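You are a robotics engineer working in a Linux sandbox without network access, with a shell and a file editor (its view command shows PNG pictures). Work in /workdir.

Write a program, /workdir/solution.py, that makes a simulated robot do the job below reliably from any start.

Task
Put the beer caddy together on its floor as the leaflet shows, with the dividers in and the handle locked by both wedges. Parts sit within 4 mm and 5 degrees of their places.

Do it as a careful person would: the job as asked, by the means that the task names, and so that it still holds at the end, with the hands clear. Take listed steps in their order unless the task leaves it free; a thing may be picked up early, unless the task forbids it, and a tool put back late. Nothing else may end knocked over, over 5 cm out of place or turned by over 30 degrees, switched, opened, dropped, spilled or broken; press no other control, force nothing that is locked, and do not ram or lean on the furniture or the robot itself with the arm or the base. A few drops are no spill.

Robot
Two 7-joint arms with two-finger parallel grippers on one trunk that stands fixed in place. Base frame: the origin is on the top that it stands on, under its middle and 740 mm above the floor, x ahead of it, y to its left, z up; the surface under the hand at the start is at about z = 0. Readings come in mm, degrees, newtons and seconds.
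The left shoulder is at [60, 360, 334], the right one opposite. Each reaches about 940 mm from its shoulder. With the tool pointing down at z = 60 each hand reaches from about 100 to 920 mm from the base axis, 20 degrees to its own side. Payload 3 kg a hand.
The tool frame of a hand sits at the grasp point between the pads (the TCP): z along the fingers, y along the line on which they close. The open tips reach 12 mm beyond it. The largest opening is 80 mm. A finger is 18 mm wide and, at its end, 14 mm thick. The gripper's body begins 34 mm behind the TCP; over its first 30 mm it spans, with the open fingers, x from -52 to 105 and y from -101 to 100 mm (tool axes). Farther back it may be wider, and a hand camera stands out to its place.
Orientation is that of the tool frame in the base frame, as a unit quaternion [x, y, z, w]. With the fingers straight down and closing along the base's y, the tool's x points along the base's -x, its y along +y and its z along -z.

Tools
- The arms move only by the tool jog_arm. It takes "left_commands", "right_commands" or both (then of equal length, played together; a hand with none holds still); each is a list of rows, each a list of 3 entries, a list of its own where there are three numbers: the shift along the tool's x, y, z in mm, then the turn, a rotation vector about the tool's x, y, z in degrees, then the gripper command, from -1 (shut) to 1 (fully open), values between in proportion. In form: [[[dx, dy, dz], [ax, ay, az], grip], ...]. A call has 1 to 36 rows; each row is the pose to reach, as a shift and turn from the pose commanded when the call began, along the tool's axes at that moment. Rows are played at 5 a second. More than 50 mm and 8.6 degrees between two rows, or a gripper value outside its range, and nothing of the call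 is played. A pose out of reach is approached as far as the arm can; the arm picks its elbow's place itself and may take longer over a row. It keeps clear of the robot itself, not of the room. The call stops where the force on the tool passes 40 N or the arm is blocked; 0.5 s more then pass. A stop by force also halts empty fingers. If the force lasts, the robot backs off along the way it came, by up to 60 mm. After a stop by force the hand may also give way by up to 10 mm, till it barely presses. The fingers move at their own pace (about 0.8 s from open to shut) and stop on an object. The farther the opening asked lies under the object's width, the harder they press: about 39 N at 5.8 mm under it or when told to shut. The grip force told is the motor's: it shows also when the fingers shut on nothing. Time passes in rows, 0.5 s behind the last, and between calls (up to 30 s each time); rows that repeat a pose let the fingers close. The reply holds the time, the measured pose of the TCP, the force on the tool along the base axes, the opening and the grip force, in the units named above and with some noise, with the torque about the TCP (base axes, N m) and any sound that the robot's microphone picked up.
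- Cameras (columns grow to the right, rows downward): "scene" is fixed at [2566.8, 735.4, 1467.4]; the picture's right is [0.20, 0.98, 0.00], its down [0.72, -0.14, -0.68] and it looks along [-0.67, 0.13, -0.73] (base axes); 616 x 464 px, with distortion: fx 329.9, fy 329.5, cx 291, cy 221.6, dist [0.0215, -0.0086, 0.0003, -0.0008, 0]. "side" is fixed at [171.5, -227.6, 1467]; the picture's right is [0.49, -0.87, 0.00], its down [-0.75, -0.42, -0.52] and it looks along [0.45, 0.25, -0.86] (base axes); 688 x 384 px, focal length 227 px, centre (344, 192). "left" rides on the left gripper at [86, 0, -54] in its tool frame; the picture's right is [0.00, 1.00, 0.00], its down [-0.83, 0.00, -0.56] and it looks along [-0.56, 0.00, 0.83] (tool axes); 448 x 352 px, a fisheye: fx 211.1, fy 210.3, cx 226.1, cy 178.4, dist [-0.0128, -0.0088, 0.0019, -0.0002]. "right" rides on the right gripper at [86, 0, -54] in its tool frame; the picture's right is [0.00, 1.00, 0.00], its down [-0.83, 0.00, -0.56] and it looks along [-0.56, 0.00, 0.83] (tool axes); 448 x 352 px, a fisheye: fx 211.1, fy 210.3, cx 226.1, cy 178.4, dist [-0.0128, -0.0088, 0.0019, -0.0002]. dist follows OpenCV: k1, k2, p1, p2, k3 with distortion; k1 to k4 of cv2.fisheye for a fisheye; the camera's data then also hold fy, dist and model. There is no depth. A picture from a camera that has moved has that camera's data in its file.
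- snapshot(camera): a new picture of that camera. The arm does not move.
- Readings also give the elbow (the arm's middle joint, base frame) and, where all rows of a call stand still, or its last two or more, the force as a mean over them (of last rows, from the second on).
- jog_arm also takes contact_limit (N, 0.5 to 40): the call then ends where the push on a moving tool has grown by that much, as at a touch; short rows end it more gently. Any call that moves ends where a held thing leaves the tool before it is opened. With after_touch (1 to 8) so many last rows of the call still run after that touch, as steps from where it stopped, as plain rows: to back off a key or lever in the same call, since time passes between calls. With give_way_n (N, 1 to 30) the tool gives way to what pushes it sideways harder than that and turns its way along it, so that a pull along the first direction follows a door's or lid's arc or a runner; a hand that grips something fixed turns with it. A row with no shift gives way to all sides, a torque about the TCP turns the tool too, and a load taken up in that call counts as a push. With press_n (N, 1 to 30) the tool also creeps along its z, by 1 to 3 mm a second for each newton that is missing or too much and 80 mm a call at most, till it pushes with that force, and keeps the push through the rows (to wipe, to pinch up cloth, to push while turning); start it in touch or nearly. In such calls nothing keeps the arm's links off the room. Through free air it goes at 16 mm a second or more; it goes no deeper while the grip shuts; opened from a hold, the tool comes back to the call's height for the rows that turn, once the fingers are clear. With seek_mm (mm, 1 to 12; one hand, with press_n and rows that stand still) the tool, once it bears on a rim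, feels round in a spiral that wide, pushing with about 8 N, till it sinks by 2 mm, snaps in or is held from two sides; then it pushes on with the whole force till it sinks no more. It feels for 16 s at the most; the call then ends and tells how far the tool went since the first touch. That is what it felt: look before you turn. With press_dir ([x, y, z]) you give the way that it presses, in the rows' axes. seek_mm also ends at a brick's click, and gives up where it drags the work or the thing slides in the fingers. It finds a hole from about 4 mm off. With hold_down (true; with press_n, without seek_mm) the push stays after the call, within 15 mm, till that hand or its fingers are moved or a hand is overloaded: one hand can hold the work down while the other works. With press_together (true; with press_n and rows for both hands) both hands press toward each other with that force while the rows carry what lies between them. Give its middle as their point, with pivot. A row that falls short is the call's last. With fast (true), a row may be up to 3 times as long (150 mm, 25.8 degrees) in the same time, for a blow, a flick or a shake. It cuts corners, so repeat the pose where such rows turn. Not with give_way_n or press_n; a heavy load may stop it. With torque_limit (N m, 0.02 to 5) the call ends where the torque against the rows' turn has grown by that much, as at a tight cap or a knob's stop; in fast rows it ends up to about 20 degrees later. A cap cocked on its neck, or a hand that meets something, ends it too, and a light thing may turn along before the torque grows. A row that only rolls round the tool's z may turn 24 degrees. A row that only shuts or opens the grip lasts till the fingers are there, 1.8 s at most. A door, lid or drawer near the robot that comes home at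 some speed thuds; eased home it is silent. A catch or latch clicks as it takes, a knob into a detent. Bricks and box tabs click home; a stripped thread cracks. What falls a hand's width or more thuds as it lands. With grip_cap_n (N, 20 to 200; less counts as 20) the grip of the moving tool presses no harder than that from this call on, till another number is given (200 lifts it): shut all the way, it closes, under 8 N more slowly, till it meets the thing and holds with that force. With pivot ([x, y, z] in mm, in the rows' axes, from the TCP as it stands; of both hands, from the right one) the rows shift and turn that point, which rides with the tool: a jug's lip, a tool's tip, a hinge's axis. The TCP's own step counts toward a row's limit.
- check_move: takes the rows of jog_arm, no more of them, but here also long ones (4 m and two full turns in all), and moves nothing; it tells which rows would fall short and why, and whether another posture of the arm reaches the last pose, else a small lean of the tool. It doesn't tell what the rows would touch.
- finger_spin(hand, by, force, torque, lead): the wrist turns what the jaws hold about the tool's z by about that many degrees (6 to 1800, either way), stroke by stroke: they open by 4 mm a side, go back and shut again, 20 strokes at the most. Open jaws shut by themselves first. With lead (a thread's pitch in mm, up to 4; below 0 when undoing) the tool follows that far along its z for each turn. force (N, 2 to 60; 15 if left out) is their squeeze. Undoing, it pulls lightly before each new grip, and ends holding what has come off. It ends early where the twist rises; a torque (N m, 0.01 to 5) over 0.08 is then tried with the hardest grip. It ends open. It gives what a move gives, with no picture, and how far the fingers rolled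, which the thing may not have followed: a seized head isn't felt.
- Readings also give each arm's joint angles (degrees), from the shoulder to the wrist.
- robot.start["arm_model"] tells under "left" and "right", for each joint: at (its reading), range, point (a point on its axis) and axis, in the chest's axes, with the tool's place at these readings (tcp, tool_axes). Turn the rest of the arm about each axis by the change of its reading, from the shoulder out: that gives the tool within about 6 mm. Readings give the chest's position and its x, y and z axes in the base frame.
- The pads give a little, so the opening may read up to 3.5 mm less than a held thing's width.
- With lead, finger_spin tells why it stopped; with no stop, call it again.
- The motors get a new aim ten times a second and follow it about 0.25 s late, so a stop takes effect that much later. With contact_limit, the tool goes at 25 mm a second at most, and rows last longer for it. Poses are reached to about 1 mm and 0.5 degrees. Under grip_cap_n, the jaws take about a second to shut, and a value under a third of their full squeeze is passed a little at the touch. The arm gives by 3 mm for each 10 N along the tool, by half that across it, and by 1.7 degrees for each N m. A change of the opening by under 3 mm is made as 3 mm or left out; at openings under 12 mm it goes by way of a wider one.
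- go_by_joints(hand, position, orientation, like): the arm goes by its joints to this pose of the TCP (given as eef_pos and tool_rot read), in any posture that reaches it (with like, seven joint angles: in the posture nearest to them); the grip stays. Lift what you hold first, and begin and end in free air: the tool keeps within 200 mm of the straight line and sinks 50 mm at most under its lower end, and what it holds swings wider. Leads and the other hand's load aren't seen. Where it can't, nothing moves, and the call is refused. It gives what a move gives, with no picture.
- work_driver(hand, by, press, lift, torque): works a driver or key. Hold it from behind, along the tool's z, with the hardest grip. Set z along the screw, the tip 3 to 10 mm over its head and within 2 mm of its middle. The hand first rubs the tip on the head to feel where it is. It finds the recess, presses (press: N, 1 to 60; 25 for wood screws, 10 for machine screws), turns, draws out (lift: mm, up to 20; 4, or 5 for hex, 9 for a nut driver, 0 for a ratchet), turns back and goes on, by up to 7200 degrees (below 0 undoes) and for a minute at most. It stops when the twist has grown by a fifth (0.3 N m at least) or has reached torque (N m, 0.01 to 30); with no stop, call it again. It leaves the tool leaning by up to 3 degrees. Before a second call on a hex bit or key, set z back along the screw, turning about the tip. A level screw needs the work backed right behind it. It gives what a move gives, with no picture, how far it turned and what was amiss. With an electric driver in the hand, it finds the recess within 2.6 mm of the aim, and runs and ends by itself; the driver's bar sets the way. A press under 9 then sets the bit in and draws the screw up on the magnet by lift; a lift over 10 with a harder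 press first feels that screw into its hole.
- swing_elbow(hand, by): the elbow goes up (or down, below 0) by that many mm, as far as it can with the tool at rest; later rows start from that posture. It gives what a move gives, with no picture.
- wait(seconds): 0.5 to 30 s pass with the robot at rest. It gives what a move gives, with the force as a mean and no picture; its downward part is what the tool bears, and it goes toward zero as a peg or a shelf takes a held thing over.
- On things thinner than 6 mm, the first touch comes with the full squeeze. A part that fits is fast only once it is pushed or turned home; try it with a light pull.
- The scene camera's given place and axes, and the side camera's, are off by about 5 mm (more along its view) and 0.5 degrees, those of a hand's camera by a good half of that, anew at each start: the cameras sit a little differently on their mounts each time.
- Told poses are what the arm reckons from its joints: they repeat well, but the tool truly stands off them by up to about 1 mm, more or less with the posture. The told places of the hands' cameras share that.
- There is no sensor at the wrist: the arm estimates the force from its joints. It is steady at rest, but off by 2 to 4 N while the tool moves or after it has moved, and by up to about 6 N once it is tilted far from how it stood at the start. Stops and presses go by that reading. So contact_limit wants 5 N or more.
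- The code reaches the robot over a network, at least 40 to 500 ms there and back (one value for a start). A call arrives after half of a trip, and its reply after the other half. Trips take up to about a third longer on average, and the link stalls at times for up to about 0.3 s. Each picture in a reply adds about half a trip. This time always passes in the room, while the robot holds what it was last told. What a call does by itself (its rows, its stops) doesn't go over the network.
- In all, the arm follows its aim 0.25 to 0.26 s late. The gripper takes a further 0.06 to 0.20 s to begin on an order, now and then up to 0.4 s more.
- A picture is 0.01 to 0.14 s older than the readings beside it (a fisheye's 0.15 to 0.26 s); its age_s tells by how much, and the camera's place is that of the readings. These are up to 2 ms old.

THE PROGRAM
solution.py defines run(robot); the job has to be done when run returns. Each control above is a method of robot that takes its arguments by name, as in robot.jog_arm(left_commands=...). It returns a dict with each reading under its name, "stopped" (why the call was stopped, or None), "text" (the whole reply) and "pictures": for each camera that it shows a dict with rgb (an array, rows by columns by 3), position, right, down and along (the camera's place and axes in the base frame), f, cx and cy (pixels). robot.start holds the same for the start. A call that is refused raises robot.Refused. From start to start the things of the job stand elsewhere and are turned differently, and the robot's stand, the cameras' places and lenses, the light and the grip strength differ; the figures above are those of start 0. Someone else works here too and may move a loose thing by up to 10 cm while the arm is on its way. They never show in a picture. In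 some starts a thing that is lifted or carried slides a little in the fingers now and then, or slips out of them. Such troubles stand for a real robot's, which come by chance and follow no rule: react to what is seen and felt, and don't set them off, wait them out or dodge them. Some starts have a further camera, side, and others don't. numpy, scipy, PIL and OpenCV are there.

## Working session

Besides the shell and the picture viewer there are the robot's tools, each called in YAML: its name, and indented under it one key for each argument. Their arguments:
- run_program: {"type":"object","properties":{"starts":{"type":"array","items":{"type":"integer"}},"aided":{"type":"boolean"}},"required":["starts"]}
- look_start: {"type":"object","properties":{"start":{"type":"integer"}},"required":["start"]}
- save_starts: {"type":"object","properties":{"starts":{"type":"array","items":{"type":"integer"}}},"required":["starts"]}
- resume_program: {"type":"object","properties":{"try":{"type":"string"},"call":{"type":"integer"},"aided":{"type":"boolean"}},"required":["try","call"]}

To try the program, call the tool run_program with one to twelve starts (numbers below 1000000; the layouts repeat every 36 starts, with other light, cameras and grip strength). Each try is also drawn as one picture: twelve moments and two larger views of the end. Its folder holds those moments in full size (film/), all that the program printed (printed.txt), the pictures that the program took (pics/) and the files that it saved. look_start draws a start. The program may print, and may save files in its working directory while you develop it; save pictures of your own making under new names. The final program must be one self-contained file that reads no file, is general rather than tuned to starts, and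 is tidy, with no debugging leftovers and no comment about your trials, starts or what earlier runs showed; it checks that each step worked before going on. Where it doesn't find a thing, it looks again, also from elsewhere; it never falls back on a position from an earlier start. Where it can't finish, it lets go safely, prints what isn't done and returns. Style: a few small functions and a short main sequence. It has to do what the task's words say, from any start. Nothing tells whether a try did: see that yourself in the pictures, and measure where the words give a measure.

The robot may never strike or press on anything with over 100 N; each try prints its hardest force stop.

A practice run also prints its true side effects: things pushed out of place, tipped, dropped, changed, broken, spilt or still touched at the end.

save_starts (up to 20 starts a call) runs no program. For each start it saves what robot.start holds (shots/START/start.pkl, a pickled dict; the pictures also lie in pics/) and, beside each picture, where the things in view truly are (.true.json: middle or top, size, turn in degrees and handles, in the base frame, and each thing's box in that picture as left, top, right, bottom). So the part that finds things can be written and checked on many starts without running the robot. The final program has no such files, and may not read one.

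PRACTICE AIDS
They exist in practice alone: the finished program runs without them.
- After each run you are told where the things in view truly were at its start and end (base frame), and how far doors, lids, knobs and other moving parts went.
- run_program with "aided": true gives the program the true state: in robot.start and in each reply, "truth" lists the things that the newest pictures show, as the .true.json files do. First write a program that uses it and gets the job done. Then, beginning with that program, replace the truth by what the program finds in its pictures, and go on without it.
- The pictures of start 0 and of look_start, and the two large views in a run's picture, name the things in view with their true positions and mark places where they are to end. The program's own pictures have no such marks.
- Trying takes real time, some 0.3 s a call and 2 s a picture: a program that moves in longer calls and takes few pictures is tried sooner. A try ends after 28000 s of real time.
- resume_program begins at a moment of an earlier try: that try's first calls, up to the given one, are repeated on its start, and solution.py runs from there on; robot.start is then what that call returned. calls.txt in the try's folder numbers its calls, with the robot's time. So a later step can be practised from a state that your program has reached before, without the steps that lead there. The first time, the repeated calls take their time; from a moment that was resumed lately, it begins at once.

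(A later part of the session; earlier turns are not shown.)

```bash
cd /workdir && ls -la . src runs | head -100 && wc -l src/*
```

```text
.:
total 164
drwxr-xr-x  8 agent agent  4096 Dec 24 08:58 .
drwxr-xr-x 22 root  root   4096 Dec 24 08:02 ..
-rw-r--r--  1 agent agent   443 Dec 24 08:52 build.py
-rw-r--r--  1 agent agent  2411 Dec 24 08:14 cam.py
-rw-r--r--  1 agent agent  1803 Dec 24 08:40 dev.py
-rw-r--r--  1 agent agent  1269 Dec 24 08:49 fake.py
-rw-r--r--  1 agent agent  1619 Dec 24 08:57 lg.py
-rw-r--r--  1 agent agent  1651 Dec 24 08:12 lib0.py
-rw-r--r--  1 agent agent   566 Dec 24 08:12 mont.py
drwxr-xr-x  2 agent agent  4096 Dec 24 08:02 pics
drwxr-xr-x 19 agent agent  4096 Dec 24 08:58 runs
drwxr-xr-x 38 agent agent  4096 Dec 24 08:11 shots
-rw-r--r--  1 agent agent 56992 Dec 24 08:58 solution.py
drwxr-xr-x  2 agent agent  4096 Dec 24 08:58 src
drwxr-xr-x  3 agent agent  4096 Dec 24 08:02 start0
-rw-r--r--  1 agent agent  3607 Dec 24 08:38 t_ba.py
-rw-r--r--  1 agent agent  1191 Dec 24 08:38 t_col.py
-rw-r--r--  1 agent agent   816 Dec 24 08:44 t_diag.py
-rw-r--r--  1 agent agent  1007 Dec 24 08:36 t_fit.py
-rw-r--r--  1 agent agent   729 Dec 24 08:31 t_kin.py
-rw-r--r--  1 agent agent   847 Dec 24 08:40 t_leaf.py
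-rw-r--r--  1 agent agent  1734 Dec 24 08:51 t_plan.py
-rw-r--r--  1 agent agent   938 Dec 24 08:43 t_search.py
-rw-r--r--  1 agent agent   250 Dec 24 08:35 t_show.py
-rw-r--r--  1 agent agent  1133 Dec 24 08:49 t_views.py
drwxr-xr-x  2 agent agent  4096 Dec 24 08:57 tmp
-rw-r--r--  1 agent agent   657 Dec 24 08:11 tr.py
-rw-r--r--  1 agent agent   571 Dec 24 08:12 tr2.py

runs:
total 76
drwxr-xr-x 19 agent agent 4096 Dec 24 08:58 .
drwxr-xr-x  8 agent agent 4096 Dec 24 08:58 ..
drwxr-xr-x  3 agent agent 4096 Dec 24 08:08 002_start1
drwxr-xr-x  4 agent agent 4096 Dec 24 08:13 004_start0
drwxr-xr-x  4 agent agent 4096 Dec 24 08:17 005_start2
drwxr-xr-x  4 agent agent 4096 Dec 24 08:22 006_start2
drwxr-xr-x  4 agent agent 4096 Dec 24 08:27 007_start2
drwxr-xr-x  4 agent agent 4096 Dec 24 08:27 007_start3
drwxr-xr-x  4 agent agent 4096 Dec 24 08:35 008_start0
drwxr-xr-x  4 agent agent 4096 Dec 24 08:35 008_start1
drwxr-xr-x  4 agent agent 4096 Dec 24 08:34 008_start13
drwxr-xr-x  4 agent agent 4096 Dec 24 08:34 008_start18
drwxr-xr-x  4 agent agent 4096 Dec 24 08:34 008_start20
drwxr-xr-x  4 agent agent 4096 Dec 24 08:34 008_start26
drwxr-xr-x  4 agent agent 4096 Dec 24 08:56 009_start2
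drwxr-xr-x  4 agent agent 4096 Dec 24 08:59 010_start18
drwxr-xr-x  4 agent agent 4096 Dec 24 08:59 010_start21
drwxr-xr-x  4 agent agent 4096 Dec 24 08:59 010_start28
drwxr-xr-x  4 agent agent 4096 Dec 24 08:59 010_start6

src:
total 84
drwxr-xr-x 2 agent agent  4096 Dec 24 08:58 .
drwxr-xr-x 8 agent agent  4096 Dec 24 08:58 ..
-rw-r--r-- 1 agent agent 10929 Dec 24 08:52 a_geometry.py
-rw-r--r-- 1 agent agent  4738 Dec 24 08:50 b_kinematics.py
-rw-r--r-- 1 agent agent 13192 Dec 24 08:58 c_vision.py
-rw-r--r-- 1 agent agent  8845 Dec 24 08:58 d_arms.py
-rw-r--r-- 1 agent agent  4886 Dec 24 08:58 e_plan.py
-rw-r--r-- 1 agent agent 11291 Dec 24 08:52 f_job.py
-rw-r--r-- 1 agent agent  3067 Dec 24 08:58 x_dev.py
-rw-r--r-- 1 agent agent  3138 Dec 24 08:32 x_test1.py
  225 src/a_geometry.py
   83 src/b_kinematics.py
  243 src/c_vision.py
  177 src/d_arms.py
   89 src/e_plan.py
  216 src/f_job.py
   50 src/x_dev.py
   49 src/x_test1.py
 1132 total
```

```bash
cd /workdir && cat src/a_geometry.py src/b_kinematics.py
```

```text
"""Builds the slotted beer caddy with two arms, in the order of its leaflet.

Parts are found and measured by fitting their outlines to the hand cameras' pictures.
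One hand carries a part while the other one watches it go in. Units are mm and degrees.
"""
from collections import namedtuple
from functools import cache, cached_property
from itertools import islice, product

import cv2
import numpy as np
from scipy.ndimage import distance_transform_edt, gaussian_filter, gaussian_filter1d
from scipy.spatial.transform import Rotation


class Trouble(Exception):
    """A step did not work."""


# ---------------------------------------------------------------- poses (4 x 4 matrices)

def frame(x=0.0, y=0.0, z=0.0, rx=0.0, ry=0.0, rz=0.0):
    """A shift, then turns about z, y and x; arrays give a stack of poses."""
    values = np.stack(np.broadcast_arrays(x, y, z, rx, ry, rz), -1).astype(float)
    return rigid(Rotation.from_euler("xyz", values[..., 3:], degrees=True).as_matrix(), values[..., :3])


def rigid(axes, place):
    pose = np.zeros(np.shape(place)[:-1] + (4, 4))
    pose[..., :3, :3], pose[..., :3, 3], pose[..., 3, 3] = axes, place, 1
    return pose


def from_step(step):
    """The pose for a shift and a rotation vector."""
    step = np.array(step, float)
    return rigid(Rotation.from_rotvec(step[..., 3:], degrees=True).as_matrix(), step[..., :3])


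def to_step(start, end):
    """The shift and rotation vector from one pose to another, in the axes of the first."""
    change = inv(start) @ end
    turn = Rotation.from_matrix(change[..., :3, :3]).as_rotvec(degrees=True)
    return np.concatenate([change[..., :3, 3], turn], -1)


def apart(start, end):
    """The distance and the angle between poses."""
    step = to_step(start, end)
    return norm(step[..., :3]), norm(step[..., 3:])


def between(start, end, mm, degrees):
    """Poses on the straight way to end, at most that far from each other."""
    distance, angle = apart(start, end)
    count = int(max(1, np.ceil(distance / mm), np.ceil(angle / degrees)))
    return start @ from_step(np.arange(1, count + 1)[:, None] / count * to_step(start, end))


def inv(pose):
    return np.linalg.inv(pose)


def norm(vectors):
    return np.linalg.norm(vectors, axis=-1)


def unit(vectors):
    return vectors / (norm(vectors)[..., None] + 1e-12)


def turned(pose, vectors):
    return vectors @ np.swapaxes(pose[..., :3, :3], -1, -2)


def placed(pose, points):
    return turned(pose, points) + pose[..., None, :3, 3]


# ---------------------------------------------------------------- shapes

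class Shape:
    """A board: a counter-clockwise outline, drawn out along one axis, with holes and grooves."""
    CELL, RIM, GROOVE, EASED = 0.25, 12, 6, 0.22

    def __init__(self, outline, thickness, axis=1, holes=(), grooves=()):
        self.outline, self.half = np.array(outline, float), thickness / 2
        self.holes = [np.array(hole, float)[::-1] for hole in holes]
        self.grooves = [np.array(groove, float)[::-1] for groove in grooves]
        self.axes = np.eye(3)[[k for k in range(3) if k != axis] + [axis]]
        self.low = np.r_[self.outline.min(0), -self.half] @ self.axes
        self.high = np.r_[self.outline.max(0), self.half] @ self.axes
        self.corner = self.outline.min(0) - self.RIM
        self.solid_map = self.distance_map([self.outline] + self.holes)
        self.groove_map = self.distance_map(self.grooves) if grooves else None
        self.points, self.along, self.face, self.side, self.across = self.edge_samples()
        self.core = self.points - 4 * self.side - 2 * self.face
        self.skin = self.skin_samples()
        self.twins = np.array([turn for turn in frame(rx=[0, 0, 180, 180], rz=[0, 180, 0, 180]) if self.alike(turn)])

    def alike(self, turn):
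        return self.distance(placed(turn, self.points)).max() < 1

    def distance_map(self, polygons):
        size = ((np.ptp(self.outline, axis=0) + 2 * self.RIM) / self.CELL).astype(int)
        mask = np.zeros(size[::-1], np.uint8)
        cv2.fillPoly(mask, [np.round((p - self.corner) / self.CELL).astype(np.int32) for p in polygons], 1)
        outside, inside = (cv2.distanceTransform(m, cv2.DIST_L2, 5) for m in (1 - mask, mask))
        return (outside - np.maximum(inside - 1, 0)) * self.CELL

    def distance(self, points):
        """Signed distance from the surface, below zero inside."""
        local = points @ self.axes.T
        cell = (local[..., :2] - self.corner) / self.CELL
        within = np.clip(cell, 0, np.array(self.solid_map.shape[::-1]) - 1)
        column, row = np.moveaxis(np.round(within).astype(int), -1, 0)
        flat = self.solid_map[row, column] + norm(cell - within) * self.CELL
        deep = np.abs(local[..., 2]) - self.half
        distance = np.where((flat > 0) & (deep > 0), np.hypot(flat, deep), np.maximum(flat, deep))
        if self.groove_map is None:
            return distance
        return np.maximum(distance, np.minimum(-self.groove_map[row, column], local[..., 2] - self.half + self.GROOVE))

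    def edge_samples(self):
        """Points on the convex edges: direction, both faces' normals and the way across the narrow face."""
        rings = [(p, (1, -1), 2 * self.half) for p in [self.outline] + self.holes]
        rings += [(p, (1,), self.GROOVE) for p in self.grooves]
        up, rows = np.array([0, 0, 1.0]), []
        for polygon, signs, depth in rings:
            corners = np.c_[polygon, np.zeros(len(polygon))]
            for before, a, b in zip(np.roll(corners, 1, 0), corners, np.roll(corners, -1, 0)):
                along, last = unit(b - a), unit(a - before)
                out, count = np.cross(along, up), int(round(norm(b - a) ** 0.8 / 2.2 - 0.6))
                for k, sign in product(range(count), signs):
                    point = a + (b - a) * (k + 0.75) / (count + 0.5) + sign * self.half * up
                    rows.append((point, along, sign * up, out, -sign * depth * up))
                if np.cross(last, along)[2] > 0.6 and depth > 7:
                    rows += [(a + k * self.half * up, up, np.cross(last, up), out, 0 * up) for k in (-0.4, 0.4)]
        rows = np.array(rows) @ self.axes
        rows[:, 0] -= self.EASED * (rows[:, 2] + rows[:, 3])
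        real = self.distance(rows[:, 0] - 0.5 * (rows[:, 2] + rows[:, 3])) < 0
        return rows[real].transpose(1, 0, 2)

    def skin_samples(self):
        """Points all over the surface, about 11 mm apart."""
        rim = np.concatenate([np.linspace(a, b, int(norm(b - a) / 11) + 1, endpoint=False)
                              for a, b in zip(self.outline, np.roll(self.outline, -1, 0))])
        grid = np.array(list(product(*map(np.arange, self.outline.min(0), self.outline.max(0), (16, 16)))))
        grid = grid[self.distance(grid @ self.axes[:2]) < -2]
        layers = [(rim, level) for level in np.linspace(-self.half, self.half, int(self.half / 6.5) + 2)]
        layers += [(grid, -self.half), (grid, self.half)]
        return np.concatenate([flat @ self.axes[:2] + level * self.axes[2] for flat, level in layers])


def box(u0, u1, v0, v1, bevel=0.0):
    if not bevel:
        return [(u0, v0), (u1, v0), (u1, v1), (u0, v1)]
    return [(u0, v0 + bevel), (u0 + bevel, v0), (u1 - bevel, v0), (u1, v0 + bevel),
            (u1, v1 - bevel), (u1 - bevel, v1), (u0 + bevel, v1), (u0, v1 - bevel)]


def mirrored(half):
    """A whole outline from its right half, listed from the bottom up."""
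    return list(half) + [(-u, v) for u, v in half[::-1]]


FLOOR = Shape(box(-128, 128, -83, 83), 18, axis=2, grooves=[box(-97.9, 97.9, -2.9, 2.9)],
              holes=[box(u - 6.4, u + 6.4, v - 15.4, v + 15.4) for u in (-108, 108) for v in (-36, 36)])
PANEL = Shape([(-83, -125), (-51, -125), (-51, -140), (-49, -142), (-23, -142), (-21, -140), (-21, -125),
               (21, -125), (21, -140), (23, -142), (49, -142), (51, -140), (51, -125), (83, -125),
               (83, -10), (79.8, 20), (66.5, 68), (56.5, 93), (43.2, 116.5), (30.5, 129.5), (10, 141), (2, 142),
               (-7, 141), (-25.5, 130), (-31, 122), (-33.5, 104), (-32, 97), (-26, 87), (-14, 77), (5, 72), (9, 67),
               (12.3, 55), (11.3, 45), (4, 35.5), (-7, 24), (-39, 8.2), (-78, -5.8), (-83, -9)], 12,
              holes=[box(-10.5, 10.5, 100, 119)], grooves=[box(u - 5, u + 5, -150, 150) for u in (-71.5, 71.5)])
SLAT = Shape(mirrored([(79.5, -14), (86.5, -19), (105, -19), (107.3, -16.5),
                       (107.3, 16.5), (105, 19), (86.5, 19), (79.5, 14)]), 9)
LONG = Shape(mirrored([(95.5, -48), (97.5, -46), (97.5, 46), (95.5, 48), (38.5, 48), (36.9, 46), (36.9, 3),
                       (31.1, 3), (31.1, 46), (29.5, 48)]), 5)
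SHORT = Shape(mirrored([(2.9, 0), (2.9, -43), (4.5, -45), (64, -45), (66, -43), (66, 43), (64, 45)]), 5)
HANDLE = Shape(box(-140.8, 140.8, -10, 10, 3.5), 18, axis=2, holes=[box(u - 7.8, u + 7.8, -4.5, 4.5) for u in (-120.8, 120.8)])
WEDGE = Shape([(-10.5, -31), (-9.5, -32), (-3, -32), (2.5, -4), (10.5, -4), (10.5, 28), (6.5, 32), (-7.5, 32),
               (-10.5, 29)], 8)
LEAFLET = Shape(box(-210, 210, -148.5, 148.5), 3)
LEAFLET.core = np.array([(153, 0, 40), (70, 0, 45), (-35, 0, 40), (-150, 0, 45), (-55, 0, -90), (-153, 0, -85)])

FINGER = Shape([(0, -8), (10, -22), (10, -36), (27, -36), (27, -20), (15, 0), (14, 12), (0, 12)], 20, axis=0)
PALM = Shape([(-31, -108), (31, -108), (26, -70), (21, -40), (17, -34), (-17, -34), (-21, -40), (-26, -70)], 204)
BLOCK = Shape(box(-53, -20, -84, -42), 38)
WRIST = Shape(box(-50, 50, -250, -108), 100)
CAMERA = Shape([(30, -98), (92, -85), (111, -67), (98, -48), (79, -58), (76, -70), (30, -88)], 26)


class Body:
    """A shape at a pose in the base frame."""

    def __init__(self, shape, pose):
        self.shape, self.pose = shape, pose

    @property
    def place(self):
        return self.pose[:3, 3]

    @property
    def skin(self):
        return placed(self.pose, self.shape.skin)

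    def distance(self, points):
        return self.shape.distance((points - self.place) @ self.pose[:3, :3])

    def hides(self, eye, points, margin):
        """Which of the points cannot be seen from the eye because of this body."""
        start = (points - self.place) @ self.pose[:3, :3]
        way = (eye - points) @ self.pose[:3, :3] + 1e-9
        a, b = (self.shape.low - margin - start) / way, (self.shape.high + margin - start) / way
        enter, leave = np.minimum(a, b).max(1).clip(0), np.maximum(a, b).min(1).clip(None, 1)
        hidden = enter < leave
        steps = np.linspace(enter[hidden], leave[hidden], 22)[1:-1, :, None]
        hidden[hidden] = (self.shape.distance(start[hidden] + steps * way[hidden]) < margin).any(0)
        return hidden


def hand_bodies(tool, opening):
    fingers = [Body(FINGER, tool @ frame(rz=turn) @ frame(y=opening / 2)) for turn in (0, 180)]
    return fingers + [Body(shape, tool) for shape in (PALM, BLOCK, CAMERA)]


# ---------------------------------------------------------------- kinematics

class Chain:
    """One arm's joints, from the model that the robot tells."""

    def __init__(self, start, side):
        model = start["arm_model"][side]
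        chest = rigid(np.array(start["chest axes"]).T, start["chest position"])
        self.at = np.array(model["at"])
        self.low, self.high = np.array(model["range"]).T
        self.points = placed(chest, np.array(model["point"]))
        self.axes = unit(turned(chest, np.array(model["axis"])))
        axes = Rotation.from_matrix(np.array(model["tool_axes"]).T).as_matrix()
        self.tool = chest @ rigid(axes, model["tcp"])
        self.shoulder = self.points[0]
        self.low[3] = STRETCHED

    def forward(self, joints):
        """Tool poses, joint points and joint axes for rows of joint angles."""
        pose, points, axes = np.tile(np.eye(4), (len(joints), 1, 1)), [], []
        for point, axis, change in zip(self.points, self.axes, (joints - self.at).T):
            points.append(pose[:, :3, :3] @ point + pose[:, :3, 3])
            axes.append(pose[:, :3, :3] @ axis)
            turn = Rotation.from_rotvec(change[:, None] * axis, degrees=True).as_matrix()
            pose = pose @ rigid(turn, point - turn @ point)
        return pose @ self.tool, np.stack(points, 1), np.stack(axes, 1)

    def solve(self, tools, seeds, spare=5):
        """Joint angles near the seeds that give the tool poses, and where that worked."""
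        joints = np.array(np.broadcast_to(seeds, (len(tools), 7)), float)
        open_rows = np.arange(len(tools))
        for _ in range(40):
            tool, points, axes = self.forward(joints[open_rows])
            turn = Rotation.from_matrix(tools[open_rows, :3, :3] @ tool[:, :3, :3].transpose(0, 2, 1)).as_rotvec()
            error = np.c_[(tools[open_rows, :3, 3] - tool[:, :3, 3]) / 300, turn]
            rates = np.concatenate([np.cross(axes, tool[:, None, :3, 3] - points) / 300, axes], 2)
            rates *= np.where(self.spare(joints[open_rows]) > spare + 0.01, 1, 0.2)[..., None]
            gain = np.linalg.solve(rates.transpose(0, 2, 1) @ rates + 5e-4 * np.eye(6), error[..., None])
            step = np.degrees(rates @ gain)[..., 0]
            step *= np.minimum(1, 25 / (np.abs(step).max(1, keepdims=True) + 1e-9))
            joints[open_rows] = np.clip(joints[open_rows] + step, self.low + spare, self.high - spare)
            open_rows = open_rows[norm(error) > 1e-3]
            if not len(open_rows):
                break
        return joints, ~np.isin(np.arange(len(tools)), open_rows)

    def spare(self, joints):
        return np.minimum(joints - self.low, self.high - joints)

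    def postures(self, tools, swings=(0,)):
        """Elbow-up postures for the tool poses: the poses' numbers and the joint angles."""
        wrist = tools[:, :3, 3] - 207 * tools[:, :3, 2] - self.shoulder
        heading = np.degrees(np.arctan2(wrist[:, 1], wrist[:, 0]))
        sign = np.sign(self.axes[0, 2])
        index, swing, roll = np.reshape(np.meshgrid(np.arange(len(tools)), swings, (-140, 40)), (3, -1))
        seeds = np.tile([0.0, 15, 0, 100, 0, 70, 0], (len(index), 1))
        seeds[:, 0], seeds[:, 2], seeds[:, 6] = sign * (heading[index] + swing), -sign * swing, roll
        joints, solved = self.solve(tools[index], seeds)
        return index[solved], joints[solved]

    def strain(self, joints):
        """How awkward postures are: near the joints' ends or with a twisted arm."""
        return (np.clip(1 - self.spare(joints) / 30, 0, 1) ** 2).sum(1) + ((joints[:, [2, 4]] / 120) ** 2).sum(1)

    def balls(self, joints):
        """Centres and radii of balls that cover the arm from the shoulder to the hand."""
        tool, points, axes = self.forward(joints)
        elbow, wrist, bulge = points[:, 3], points[:, 5], axes[:, 5]
        back = axes[:, 4] * np.sign(((elbow - wrist) * axes[:, 4]).sum(1, keepdims=True))
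        balls = [(wrist + a * back + b * bulge, r) for a, b, r in FOREARM]
        balls += [(elbow + b * axes[:, 3], 62) for b in (-45, 45)]
        balls += [(self.shoulder + k * (points[:, 2] - self.shoulder), 68) for k in (0, 0.3, 0.6, 0.9)]
        balls += [(placed(tool, np.array([centre]))[:, 0], r) for *centre, r in FLANGE]
        return np.stack([centre for centre, _ in balls], 1), np.array([r for _, r in balls])


STRETCHED = 30
FOREARM = [(0, -14, 52), (0, 20, 52), (0, 52, 53), (0, 80, 53), (45, 70, 52), (90, 58, 52), (140, 40, 54),
           (190, 15, 56), (250, 0, 58), (320, 0, 58), (384, 0, 58)]
FLANGE = [(0, 0, -h, 46) for h in (128, 155, 185, 215, 250)] + [(-42, -42, -127, 26), (-55, -55, -124, 20)]

SWEEP = np.array([12, 12, 10, 8, 5, 6, 3])
```

```bash
cd /workdir && cat src/c_vision.py
```

```text
# ---------------------------------------------------------------- pictures

class Mount:
    """How a hand camera sits off its told place."""

    def __init__(self):
        self.pose = np.eye(4)


class View:
    """A fisheye picture, with the hands as they stood when it was taken."""
    STEP = 0.25

    def __init__(self, picture, mount, hands):
        axes = Rotation.from_matrix(np.array([picture[key] for key in ("right", "down", "along")]).T)
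        self.pose, self.mount = rigid(axes.as_matrix(), picture["position"]), mount
        self.told = self.pose
        self.hands = [body for body in hands if body.distance(self.pose[:3, 3]) > 8]
        self.focal, self.centre = np.array([picture["f"], picture["fy"]]), np.array([picture["cx"], picture["cy"]])
        self.bend = np.r_[1, picture["dist"]][::-1]
        self.image = (picture["rgb"].astype(np.float32) / 255) ** 2

    @property
    def camera(self):
        return self.pose @ self.mount.pose

    def project(self, points):
        local = (points - self.camera[:3, 3]) @ self.camera[:3, :3]
        off = np.hypot(local[..., :1], local[..., 1:2]) + 1e-9
        angle = np.minimum(np.arctan2(off, local[..., 2:]), 1.5)
        return self.centre + self.focal * local[..., :2] * (angle * np.polyval(self.bend, angle ** 2) / off)

    def shows(self, pixels):
        size = np.array(self.image.shape[1::-1])
        return ((pixels > 4) & (pixels < size - 5)).all(-1) & (norm(pixels - size / 2) < size[0] / 2 - 12)

    def sees(self, points, others):
        seen = self.shows(self.project(points))
        for body, margin in [(body, 1.5) for body in self.hands] + [(body, -0.2) for body in others]:
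            seen[seen] = ~body.hides(self.camera[:3, 3], points[seen], margin)
        return seen

    def edges(self, body, scene):
        """The numbers of the body's edge points that are in sight."""
        shape, eye = body.shape, self.camera[:3, 3]
        points = placed(body.pose, shape.points)
        sight = unit(eye - points)
        face, side = ((turned(body.pose, normals) * sight).sum(1) for normals in (shape.face, shape.side))
        pixels, across = self.crossings(points, turned(body.pose, shape.along))
        width = np.abs(((self.project(placed(body.pose, shape.points + shape.across)) - pixels) * across).sum(1))
        seen = (np.maximum(face, side) > 0) & ((np.minimum(face, side) < 0) | (width > 3) | (width == 0))
        seen &= (np.hypot(face, side) > 0.3) & above_rack(points)
        lifted = points + 0.6 * turned(body.pose, shape.face + shape.side)
        seen[seen] = self.sees(lifted[seen], {*scene, body})
        return np.flatnonzero(seen)

    def crossings(self, points, along):
        """The pixels of edge points, and the directions across the edges there."""
        pixels = self.project(points)
        return pixels, unit(self.project(points + 0.1 * along) - pixels)[..., ::-1] * (1, -1)

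    def measure(self, body, index, reach):
        """Edge points, how moving them moves their pixels, how far off the picture's edges lie and how sharp they are."""
        points = placed(body.pose, body.shape.points[index])
        pixels, across = self.crossings(points, turned(body.pose, body.shape.along[index]))
        steps = np.arange(-2 * reach - 2, 2 * reach + 2.01, self.STEP)
        line = pixels[:, None] + steps[:, None] * across[:, None]
        strips = [(line + k * across[:, None, ::-1] * (1, -1)).astype(np.float32) for k in (-1.5, -0.5, 0.5, 1.5)]
        profile = np.mean([cv2.remap(self.image, strip, None, cv2.INTER_LINEAR) for strip in strips], 0)
        slope = norm(gaussian_filter1d(profile, 0.6 / self.STEP, axis=1, order=1, mode="nearest")) / self.STEP
        level = np.sqrt(gaussian_filter1d(norm(profile), 1 / self.STEP, axis=1, mode="nearest") + 1e-3)
        sharp = slope / (2 * level * (level + 0.25))
        before, here, after = slope[:, :-2], slope[:, 1:-1], slope[:, 2:]
        merit = ((here > before) & (here >= after)) * sharp[:, 1:-1] / (1 + (steps[1:-1] / reach) ** 2) ** 2
        best = np.arange(len(points)), merit.argmax(1)
        fraction = (after - before)[best] / (2 * np.maximum((2 * here - before - after)[best], 1e-6))
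        rates = np.stack([((self.project(points + 0.1 * axis) - pixels) * across).sum(1) for axis in np.eye(3)], 1) / 0.1
        return points, rates, steps[1:-1][best[1]] + fraction.clip(-1, 1) * self.STEP, sharp[:, 1:-1][best]

    @cached_property
    def covered(self):
        """The pixels that show a hand or nothing."""
        mask = (~self.shows(np.mgrid[:self.image.shape[1], :self.image.shape[0]].T)).astype(np.uint8, order="C")
        for pixels in (self.project(body.skin) for body in self.hands):
            if self.shows(pixels).any():
                cv2.fillConvexPoly(mask, cv2.convexHull(pixels[self.shows(pixels)].astype(np.int32)), 1)
        return cv2.dilate(mask, np.ones((5, 5))) > 0

    @cached_property
    def off_wood(self):
        """Per pixel: the angle to the nearest wood colour."""
        red, green, blue = np.moveaxis(np.sqrt(cv2.GaussianBlur(self.image, (0, 0), 0.8) + 0.004), -1, 0)
        warmth = np.log(red / blue)
        warm = warmth - np.percentile(warmth[~self.covered], 5) > 0.27 - 0.15 * red ** 2
        other = ~(warm & (red > green)) & (red < 0.95)
        return cv2.distanceTransform(cv2.medianBlur(other.astype(np.uint8), 3), cv2.DIST_L2, 3) / self.focal[0]

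    @cached_property
    def grain(self):
        """Per pixel: how clear an edge runs there and its doubled direction, as a complex number."""
        colour = np.log(cv2.GaussianBlur(self.image, (0, 0), 0.8) + 0.02) / 2
        slope = np.gradient(colour, axis=1) + 1j * np.gradient(colour, axis=0)
        tensor = gaussian_filter((slope ** 2).mean(2), 1.2)
        return tensor / np.sqrt(np.abs(tensor) * (np.abs(tensor) + 0.07 ** 2) + 1e-12) * ~self.covered

    def at(self, layer, pixels):
        column, row = np.moveaxis(np.clip(pixels + 0.5, 0, np.array(layer.shape[::-1]) - 1).astype(int), -1, 0)
        return layer[row, column]


def above_rack(points):
    """Which of a part's points are too high to be hidden by a rack on the table."""
    heights = points[:, 2]
    return (heights > min(heights.max() / 2, 33)) | (heights.min() > 10)


def thinned(items, count):
    return items[np.random.default_rng(0).permutation(len(items))[:count]]


def leverage(pose, points, rates):
    """How the pixels move with a shift and turn of the pose that carries the points."""
    return np.c_[rates @ pose[:3, :3], np.radians(np.cross(points - pose[:3, 3], rates)) @ pose[:3, :3]]


def fit(views, bodies, scene, loose, reaches=(3, 2, 1.5, 1, 1)):
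    """Shifts the loose bodies, views and mounts, each within its six spreads, till the outlines match the pictures."""
    sights = [(view, body, index) for view, body in product(views, bodies) if len(index := view.edges(body, scene))]
    first, spread = np.array([thing.pose for thing in loose]), np.concatenate(list(loose.values()))
    columns = {thing: slice(6 * k, 6 * k + 6) for k, thing in enumerate(loose)}
    for reach in reaches if sights else ():
        rows = []
        for view, body, index in sights:
            points, rates, offsets, sharp = view.measure(body, index, reach)
            block = np.zeros((len(index), len(spread)))
            for thing, pose, sign in ((body, body.pose, 1), (view, view.pose, -1), (view.mount, view.camera, -1)):
                if thing in loose:
                    block[:, columns[thing]] = sign * leverage(pose, points, rates)
            rows.append((block, offsets, np.clip(sharp / 0.12, 0, 1) ** 2 / 0.3))
        block, offsets, trust = (np.concatenate(part) for part in zip(*rows))
        moved, step = to_step(first, np.array([thing.pose for thing in loose])).ravel(), np.zeros(len(spread))
        for scale in (reach, 0.6 * reach, 0.4 * reach, 0.4 * reach):
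            weighted = block.T * trust / (1 + ((offsets - block @ step) / scale) ** 2) ** 1.5
            step = np.linalg.solve(weighted @ block + np.diag(spread ** -2.0), weighted @ offsets - moved / spread ** 2)
        for thing in loose:
            thing.pose = thing.pose @ from_step(step[columns[thing]])


def support(body, views, scene):
    """The share of the body's outline that the pictures bear out."""
    hits = [(np.abs(offsets) < 0.8) & (sharp > 0.035) for view in views if len(index := view.edges(body, scene))
            for _, _, offsets, sharp in [view.measure(body, index, 1)]]
    return sum(hit.sum() for hit in hits) / (sum(map(len, hits)) + 6)


def likeness(shape, poses, views, index):
    """For many poses: how well the edge points of these numbers fall on edges of the pictures."""
    points = placed(poses, shape.points[index])
    total, count = np.zeros(len(poses)), np.full(len(poses), len(index) / 2)
    for view in views:
        face, side = ((turned(poses, normals[index]) * (view.camera[:3, 3] - points)).sum(2) > 0
                      for normals in (shape.face, shape.side))
        pixels, across = view.crossings(points, turned(poses, shape.along[index]))
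        seen = (face != side) & ~view.at(view.covered, pixels)
        total += (seen * (view.at(view.grain, pixels) * (across @ (1, -1j)) ** 2).real.clip(0) ** 2).sum(1)
        count += seen.sum(1)
    return total / count


class Search:
    """Looks for parts that rest on the table within a circle."""
    CELL = 4

    def __init__(self, views, centre, radius):
        steps = np.arange(-radius - 180, radius + 181, self.CELL)
        grid = np.stack(np.meshgrid(steps, steps, [0], indexing="ij"), -1)[:, :, 0]
        self.views, self.circle, self.grid = views, norm(grid) < radius, grid + (*centre[:2], 0)

    @cache
    def wood(self, level):
        """For a layer of space: 1 where it looks like wood from all sides, -1 where it doesn't, 0 where unseen."""
        points, votes = self.grid + (0, 0, level * self.CELL), 0
        for view in self.views:
            pixels = view.project(points)
            near = view.at(view.off_wood, pixels) * norm(points - view.camera[:3, 3]) < self.CELL
            votes += np.where(near, 1, -3.5) * ~view.at(view.covered, pixels)
        return np.sign(votes).astype(np.int8)

    def places(self, shape, stance):
        """Poses at which the shape covers only wood colour, with other colours nearby."""
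        core, found = placed(stance, shape.core), []
        core = thinned(core[above_rack(core)], 24)
        layer = self.wood(round(core[:, 2].min() / self.CELL))
        near = [distance_transform_edt(layer != kind) * self.CELL < 20 + np.ptp(core[:, 0]) / 2 for kind in (1, -1)]
        spots = np.argwhere(self.circle & near[0] & near[1])
        span = 180 if shape.alike(inv(stance) @ frame(rz=180) @ stance) else 360
        for yaw in np.arange(0, span, min(15, 300 // norm(core[:, :2]).max() + 1)):
            left, unseen = spots, np.zeros(len(spots))
            for i, j, level in np.round(placed(frame(rz=yaw), core) / self.CELL).astype(int):
                unseen += np.array([1, 0, 9])[self.wood(level)[left[:, 0] + i, left[:, 1] + j]]
                left, unseen = left[unseen < 9], unseen[unseen < 9]
            found += list(frame(*self.grid[tuple(left.T)].T, rz=yaw) @ stance) if len(left) else []
        return np.reshape(found, (-1, 4, 4))

    def find(self, shape, stances, scene, count):
        poses = ranked(shape, np.concatenate([self.places(shape, stance) for stance in stances]), self.views, 16)
        found = []
        while len(found) < count:
            for body in found[-1:] or scene:
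                poses = poses[clear_of(body, shape, poses, 6)]
            body = best_match(shape, poses[:600], self.views, scene + found, (5, 5, 3, 2, 1, 4))
            if not body:
                break
            found.append(body)
        return found


def clear_of(body, shape, poses, margin):
    """At which poses the shape does not share its room with the body."""
    return (body.distance(placed(poses, thinned(shape.core, 16))) < margin).sum(1) < 3


def ranked(shape, poses, views, count):
    """The poses, the likeliest first, judged by so many edge points."""
    if not len(poses):
        return poses
    index = thinned(np.flatnonzero(above_rack(placed(poses[0], shape.points))), count)
    scores = [likeness(shape, some, views, index) for some in np.array_split(poses, len(poses) // 1000 + 1)]
    return poses[np.argsort(-np.concatenate(scores))]


def best_match(shape, poses, views, scene, spread):
    """The body that the pictures bear out best, fitted from the likeliest poses, or None."""
    poses, shares = ranked(shape, poses, views, 80), {None: 0.55}
    while len(poses) and len(shares) < 7 and max(shares.values()) < 0.85:
        body = Body(shape, poses[0])
        poses = poses[body.distance(placed(poses, thinned(shape.skin, 40))).max(1) > 7]
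        fit(views, [body], scene, {body: spread}, (4, 3, 2, 1.5, 1))
        shares[body] = support(body, views, scene) * all(clear_of(other, shape, body.pose[None], 0) for other in scene)
    print(np.sort(list(shares.values())[1:])[::-1][:3], end=' ')
    return max(shares, key=shares.get)
```

```bash
cd /workdir && cat src/d_arms.py src/e_plan.py
```

```text
# ---------------------------------------------------------------- arms

CAMERA_IN_TOOL = frame(86, 0, -54, ry=-34.2) @ frame(rz=90)
WIDE = 80
FAR = 50
RIGHT_LIMIT = -530


def gaps(points, bodies, radii=0):
    """For each row of points or balls: its least distance from the bodies, up to FAR."""
    reach = FAR + np.max(radii)
    low, high, gap = points.min(1) - reach, points.max(1) + reach, np.full(len(points), float(FAR))
    for body in bodies:
        skin = body.skin
        near = ((low < skin.max(0)) & (high > skin.min(0))).all(1) & (gap > 0)
        gap[near] = np.minimum(gap[near], (body.distance(points[near]) - radii).min(1))
    return gap


def bounds(points, radii=0):
    """For each row of points or balls: its least distance from the table, the trunk and the limit on the right."""
    x, y, z = np.moveaxis(points, -1, 0)
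    return (np.min([z, np.hypot(x, y) - 60, y - RIGHT_LIMIT], 0) - radii).min(1)


@cache
def hand_skin(opening):
    return np.concatenate([body.skin for body in hand_bodies(np.eye(4), opening)])


class Arm:
    """One arm: its readings, what it holds, and its moves."""

    def __init__(self, robot, side, scene):
        self.robot, self.side, self.scene, self.other = robot, side, scene, None
        self.chain, self.mount = Chain(robot.start, side), Mount()
        self.opening, self.load, self.grip, self.ahead = WIDE, None, None, []
        self.read(robot.start)
        self.aim = self.tool

    def read(self, reply):
        self.tool = rigid(Rotation.from_quat(reply[f"{self.side}_tool_rot"]).as_matrix(), reply[f"{self.side}_eef_pos"])
        self.joints = np.array(reply[f"{self.side}_joint angles"])
        self.force = np.array(reply[f"{self.side}_contact_force"])
        self.width = reply[f"{self.side}_grip_width"]
        if self.load and self.width < 1:
            self.load = None
            raise Trouble("the part slipped out of the fingers")
        if self.load:
            self.load.pose = self.tool @ self.grip

    def hold(self, part):
        """From now on the part rides with the hand, as it lies now."""
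        self.load, self.grip = part, inv(self.tool) @ part.pose

    def look(self):
        picture = self.robot.snapshot(camera=self.side)["pictures"][self.side]
        return View(picture, self.mount, hand_bodies(self.tool, self.width) + hand_bodies(self.other.tool, self.other.width))

    def jog(self, tools, **options):
        """Plays tool poses as rows; False if the robot stopped on the way."""
        for rows in np.array_split(tools, len(tools) // 20 + 1):
            commands = [[step[:3], step[3:], 2 * self.opening / WIDE - 1] for step in to_step(self.aim, rows).tolist()]
            reply = self.robot.jog_arm(**{f"{self.side}_commands": commands}, **options)
            way = np.concatenate([between(a, b, 0.1, 0.1) for a, b in zip([self.aim, *rows], rows)])
            off = norm(way[:, :3, 3] - reply[f"{self.side}_eef_pos"])
            self.aim = way[off.argmin() if reply["stopped"] or off[-1] > 10 else -1]
            self.read(reply)
            if off[-1] > 10 and not reply["stopped"] or reply["stopped"] and (not options or off.min() > 3):
                self.aim = self.tool
            if reply["stopped"] or off[-1] > 10:
                return False
        return True

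    def move(self, *tools, stride=20, **options):
        """Goes straight from pose to pose, so many mm a row."""
        return self.jog(np.concatenate([between(a, b, stride, min(stride, 7)) for a, b in zip([self.aim, *tools], tools)]), **options)

    def fingers(self, opening):
        self.opening = opening
        if opening:
            self.load = None
        self.move(self.aim)

    def swing(self, joints):
        """Goes to a posture, all joints in step."""
        tools = self.chain.forward(np.linspace(self.joints, joints, 12)[1:])[0]
        try:
            reply = self.robot.go_by_joints(hand=self.side, position=tools[-1, :3, 3].tolist(), like=joints.tolist(),
                                            orientation=Rotation.from_matrix(tools[-1, :3, :3]).as_quat().tolist())
            self.aim = tools[-1]
            self.read(reply)
        except self.robot.Refused:
            self.move(*tools, stride=40)
        finally:
            if max(apart(self.tool, tools[-1])) > 5:
                self.aim = self.tool
        if self.aim is self.tool:
            raise Trouble(f"the {self.side} arm was stopped on its way")

    def room(self, joints, skin=None, alone=False):
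        """The free space round the arm, its hand and its load, for rows of joint angles."""
        if skin is None:
            skin = hand_skin(round(self.width))
            skin = np.r_[skin, placed(self.grip, self.load.shape.skin)] if self.load else skin
        points, (centres, radii) = placed(self.chain.forward(joints)[0], skin), self.chain.balls(joints)
        bodies = [body for body in self.scene if body is not self.load]
        postures = np.array([self.other.joints, *self.other.ahead])
        gap = [bounds(points), bounds(centres, radii)]
        if not alone:
            bodies += [body for tool in self.other.chain.forward(postures)[0] for body in hand_bodies(tool, self.other.width)]
            others, sizes = self.other.chain.balls(postures)
            gap.append((norm(points[:, ::4, None, None] - others) - sizes).min((1, 2, 3)))
            gap.append(((norm(centres[:, :, None, None] - others) - sizes).min((2, 3)) - radii).min(1))
        return np.min([*gap, gaps(points, bodies), gaps(centres, bodies, radii)], 0)

    def route(self, goal):
        """The shortest clear chain of postures that ends in the goal, or None."""
        ends = np.array([self.joints, goal])
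        nodes = [list(self.stations(joints)) for joints in ends]
        middles = [[]] + [[joints] for joints in self.stations(ends.mean(0))[1:]]
        routes = [np.array([ends[0], a, *middle, b, ends[1]]) for a, middle, b in product(nodes[0], middles, nodes[1])]

        @cache
        def clear(a, b):
            room = self.room(np.linspace(a, b, int(np.abs(np.subtract(a, b)) @ SWEEP / 20) + 2))
            return a == b or room.min() >= min(25, min(room[0], room[-1]) * 0.8 - 1)

        def length(route):
            turns = np.abs(np.diff(route, axis=0)).max(1)
            return (turns + 30 * (turns > 0)).sum()

        for route in sorted(routes, key=length):
            if all(clear(tuple(a), tuple(b)) for a, b in zip(route, route[1:])):
                return [b for a, b in zip(route, route[1:]) if (a != b).any()]
        return None

    def stations(self, joints):
        """A posture, and roomy ones with the hand higher up or drawn back."""
        tool = self.chain.forward(joints[None])[0][0]
        back = unit((self.chain.shoulder - tool[:3, 3]) * (1, 1, 0))
        shifts = [k * back + (0, 0, up) for k, up in ((0, 90), (0, 200), (0, 320), (100, 100), (80, 280), (220, 200))]
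        found, solved = self.chain.solve(rigid(np.eye(3), shifts) @ tool, joints)
        return np.r_[[joints], found[solved & (self.room(found) > 30)]]

    def travel(self, goal):
        route = self.route(goal) if self.room(goal[None])[0] > 0 else None
        if route is None:
            raise Trouble(f"there is no clear way for the {self.side} arm")
        for joints in route:
            self.swing(joints)

    def reach(self, tools, costs=0, margin=25):
        """Travels to the best of the tool poses that is in reach and leaves room."""
        index, joints = self.chain.postures(tools)
        if len(index):
            costs = (np.zeros(len(tools)) + costs)[index] + self.chain.strain(joints) + np.abs(joints - self.joints).max(1) / 300
            roomy = (goal for goal in joints[np.argsort(costs)] if self.room(goal[None])[0] > margin)
            for goal in islice(roomy, 5):
                if self.route(goal) is not None:
                    return self.travel(goal)
        raise Trouble(f"the {self.side} arm cannot get there")

    def park(self):
        x, y, _ = self.chain.shoulder
        ahead, yaw = np.array(list(product((290, 360), range(0, 360, 30)))).T
        self.reach(frame(x + ahead, y + 20, 470, rx=180, rz=yaw), ahead / 100)

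    def face(self, target, distance, azimuth, slant, lowest=0):
        """Turns the camera on the target, as nearly as it can from that side and that slant from the vertical."""
        scale, turn, lean = np.array(list(product((0.85, 1, 1.2, 1.45), range(-60, 61, 20), range(-24, 25, 12)))).T
        tools = frame(*target, rx=180, rz=azimuth + turn) @ frame(ry=-slant - lean) @ frame(z=-distance * scale, rz=90)
        tools = tools @ inv(CAMERA_IN_TOOL)
        high = placed(tools, hand_skin(WIDE))[..., 2].min(1) > lowest
        self.reach(tools[high], ((4 * np.log(scale)) ** 2 + (turn / 25) ** 2 + (lean / 14) ** 2)[high])


# ---------------------------------------------------------------- grasps

def grasps(places, tilts, rolls=(0,), turn=0):
    """Tool poses on a part and their costs, from places (x, z, cost) and tilts in and out of the part's plane."""
    rows = [(*place, *rest) for place, *rest in product(places, tilts, rolls, (0, 180))]
    x, z, cost, tilt, roll, side = np.array(rows).T
    poses = frame(x, 0, z, rx=roll, rz=turn) @ frame(ry=tilt) @ frame(rx=180, rz=side)
    return poses, cost + (tilt / 40) ** 2 + np.abs(roll) / 3


def both(*values):
    return [sign * value for value in values for sign in ((1, -1) if value else (1,))]


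GRASPS = {
    PANEL: grasps([(8, 128, 0)], both(0, 10, 20, 30, 38)),
    SLAT: grasps([(x, 6, abs(x) / 60) for x in both(0, 29)] + [(x, 12, 1) for x in both(96)],
                 both(0, 8, 16, 25, 35, 45), both(0, 8, 16)),
    LONG: grasps([(x, 38, abs(x) / 60) for x in both(0, 18, 52)], both(0, 8, 16, 25)),
    SHORT: grasps([(x, 36, abs(x) / 60) for x in both(0, 30, 55)], both(0, 10, 20, 30, 40), both(0, 6, 12, 18, 22, 26)),
    HANDLE: grasps([(x, z, z / 4) for x in both(129) for z in (5, 8)], both(0, 15, 25, 35, 45)),
    WEDGE: grasps([(0, 26, 0)], both(0, 8, 16, 24), turn=90),
}
WIDTH = {PANEL: 12, SLAT: 9, LONG: 5, SHORT: 5, HANDLE: 20, WEDGE: 21}
GAPE = {PANEL: 50, SLAT: 22, LONG: 24, SHORT: 28, HANDLE: 32, WEDGE: 34}
BACK = frame(z=-60)
LIFT = frame(z=50)
Hold = namedtuple("Hold", "cost arm part pose grasp joints")


def squared(grasp):
    """The grasp once the pads have turned the part flat between them."""
    closing = grasp[:3, 1]
    return rigid(Rotation.align_vectors([np.round(closing)], [closing])[0].as_matrix() @ grasp[:3, :3], grasp[:3, 3])


def holds(arm, part, pose, way=None, choice=None):
    """The grasps, best first, with which the arm can lift the part from the pose or bring it there along a way."""
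    poses, costs = choice or GRASPS[part.shape]
    if way is None:
        tools = np.stack([pose @ poses @ BACK, pose @ poses, LIFT @ pose @ poses], 1)
    else:
        tools = np.stack([pose @ frame(*np.multiply(way, share)) @ poses for share in (1, 0.5, 0)], 1)
        costs = np.where((np.abs(poses[:, :3, 1]).max(1) > 0.9999) | bool(choice), costs, np.inf)
    skin = hand_skin(GAPE[part.shape])
    bodies = [body for body in arm.scene if body is not part]
    points = placed(pose @ poses, skin)
    free = np.isfinite(costs) & (gaps(points, bodies + [Body(part.shape, pose)]) > 0.5) & (bounds(points) > 1)
    index, joints = arm.chain.postures(tools[free, 0], (0, -30, 30))
    index, chain = np.flatnonzero(free)[index], joints[:, None]
    for k in (1, 2):
        joints, solved = arm.chain.solve(tools[index, k], chain[:, -1])
        index, chain = index[solved], np.concatenate([chain, joints[:, None]], 1)[solved]
    centres, radii = arm.chain.balls(chain.reshape(-1, 7))
    room = np.minimum(gaps(centres, bodies, radii), gaps(placed(tools[index].reshape(-1, 4, 4), skin), bodies))
    room = np.minimum(room, bounds(centres, radii)).reshape(-1, 3).min(1)
    costs = costs[index] + arm.chain.strain(chain.reshape(-1, 7)).reshape(-1, 3).max(1) + 12 / room.clip(0.1)
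    best = {}
    for k in np.argsort(costs):
        if room[k] > 2:
            best.setdefault(index[k], Hold(costs[k], arm, part, pose, poses[index[k]], chain[k]))
    return list(best.values())


def side_by_side(shape, grasp, others):
    """Which of the other grasps leave room beside a hand that holds the part with the first one."""
    hand = hand_bodies(grasp, GAPE[shape]) + [Body(WRIST, grasp)]
    return gaps(placed(others, np.r_[hand_skin(GAPE[shape]), WRIST.skin]), hand) > 8


def meeting(giver, grasp, centre):
    """Postures of both arms in which the other hand can take the giver's load with that grasp, or None."""
    toward = np.sign(giver.other.chain.shoulder[1] - giver.chain.shoulder[1])
    heading, dip, spin = np.array(list(product((-50, -25, 0, 25), (0, 20, 40), range(0, 360, 45)))).T
    parts = frame(rz=toward * (90 + heading)) @ frame(ry=90 + dip) @ frame(rz=spin) @ giver.grip
    parts[:, :3, 3] = centre
    givers, first = giver.chain.postures(parts @ inv(giver.grip))
    takers, second = giver.other.chain.postures(parts @ grasp)
    backed, solved = giver.other.chain.solve(parts[takers] @ grasp @ BACK, second)
    costs = giver.chain.strain(first)[:, None] + giver.other.chain.strain(second)
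    pairs = np.argwhere((givers[:, None] == takers) & solved)
    for i, j in sorted(pairs, key=lambda pair: costs[tuple(pair)]):
        (a, sizes), (b, _) = giver.chain.balls(first[[i]]), giver.other.chain.balls(second[[j]])
        room = [giver.room(first[[i]], alone=True), giver.other.room(backed[[j]], alone=True)]
        if (norm(a[0][:, None] - b) - sizes - sizes[:, None]).min() > 20 and np.min(room) > 25:
            return first[i], backed[j]
    return None
```

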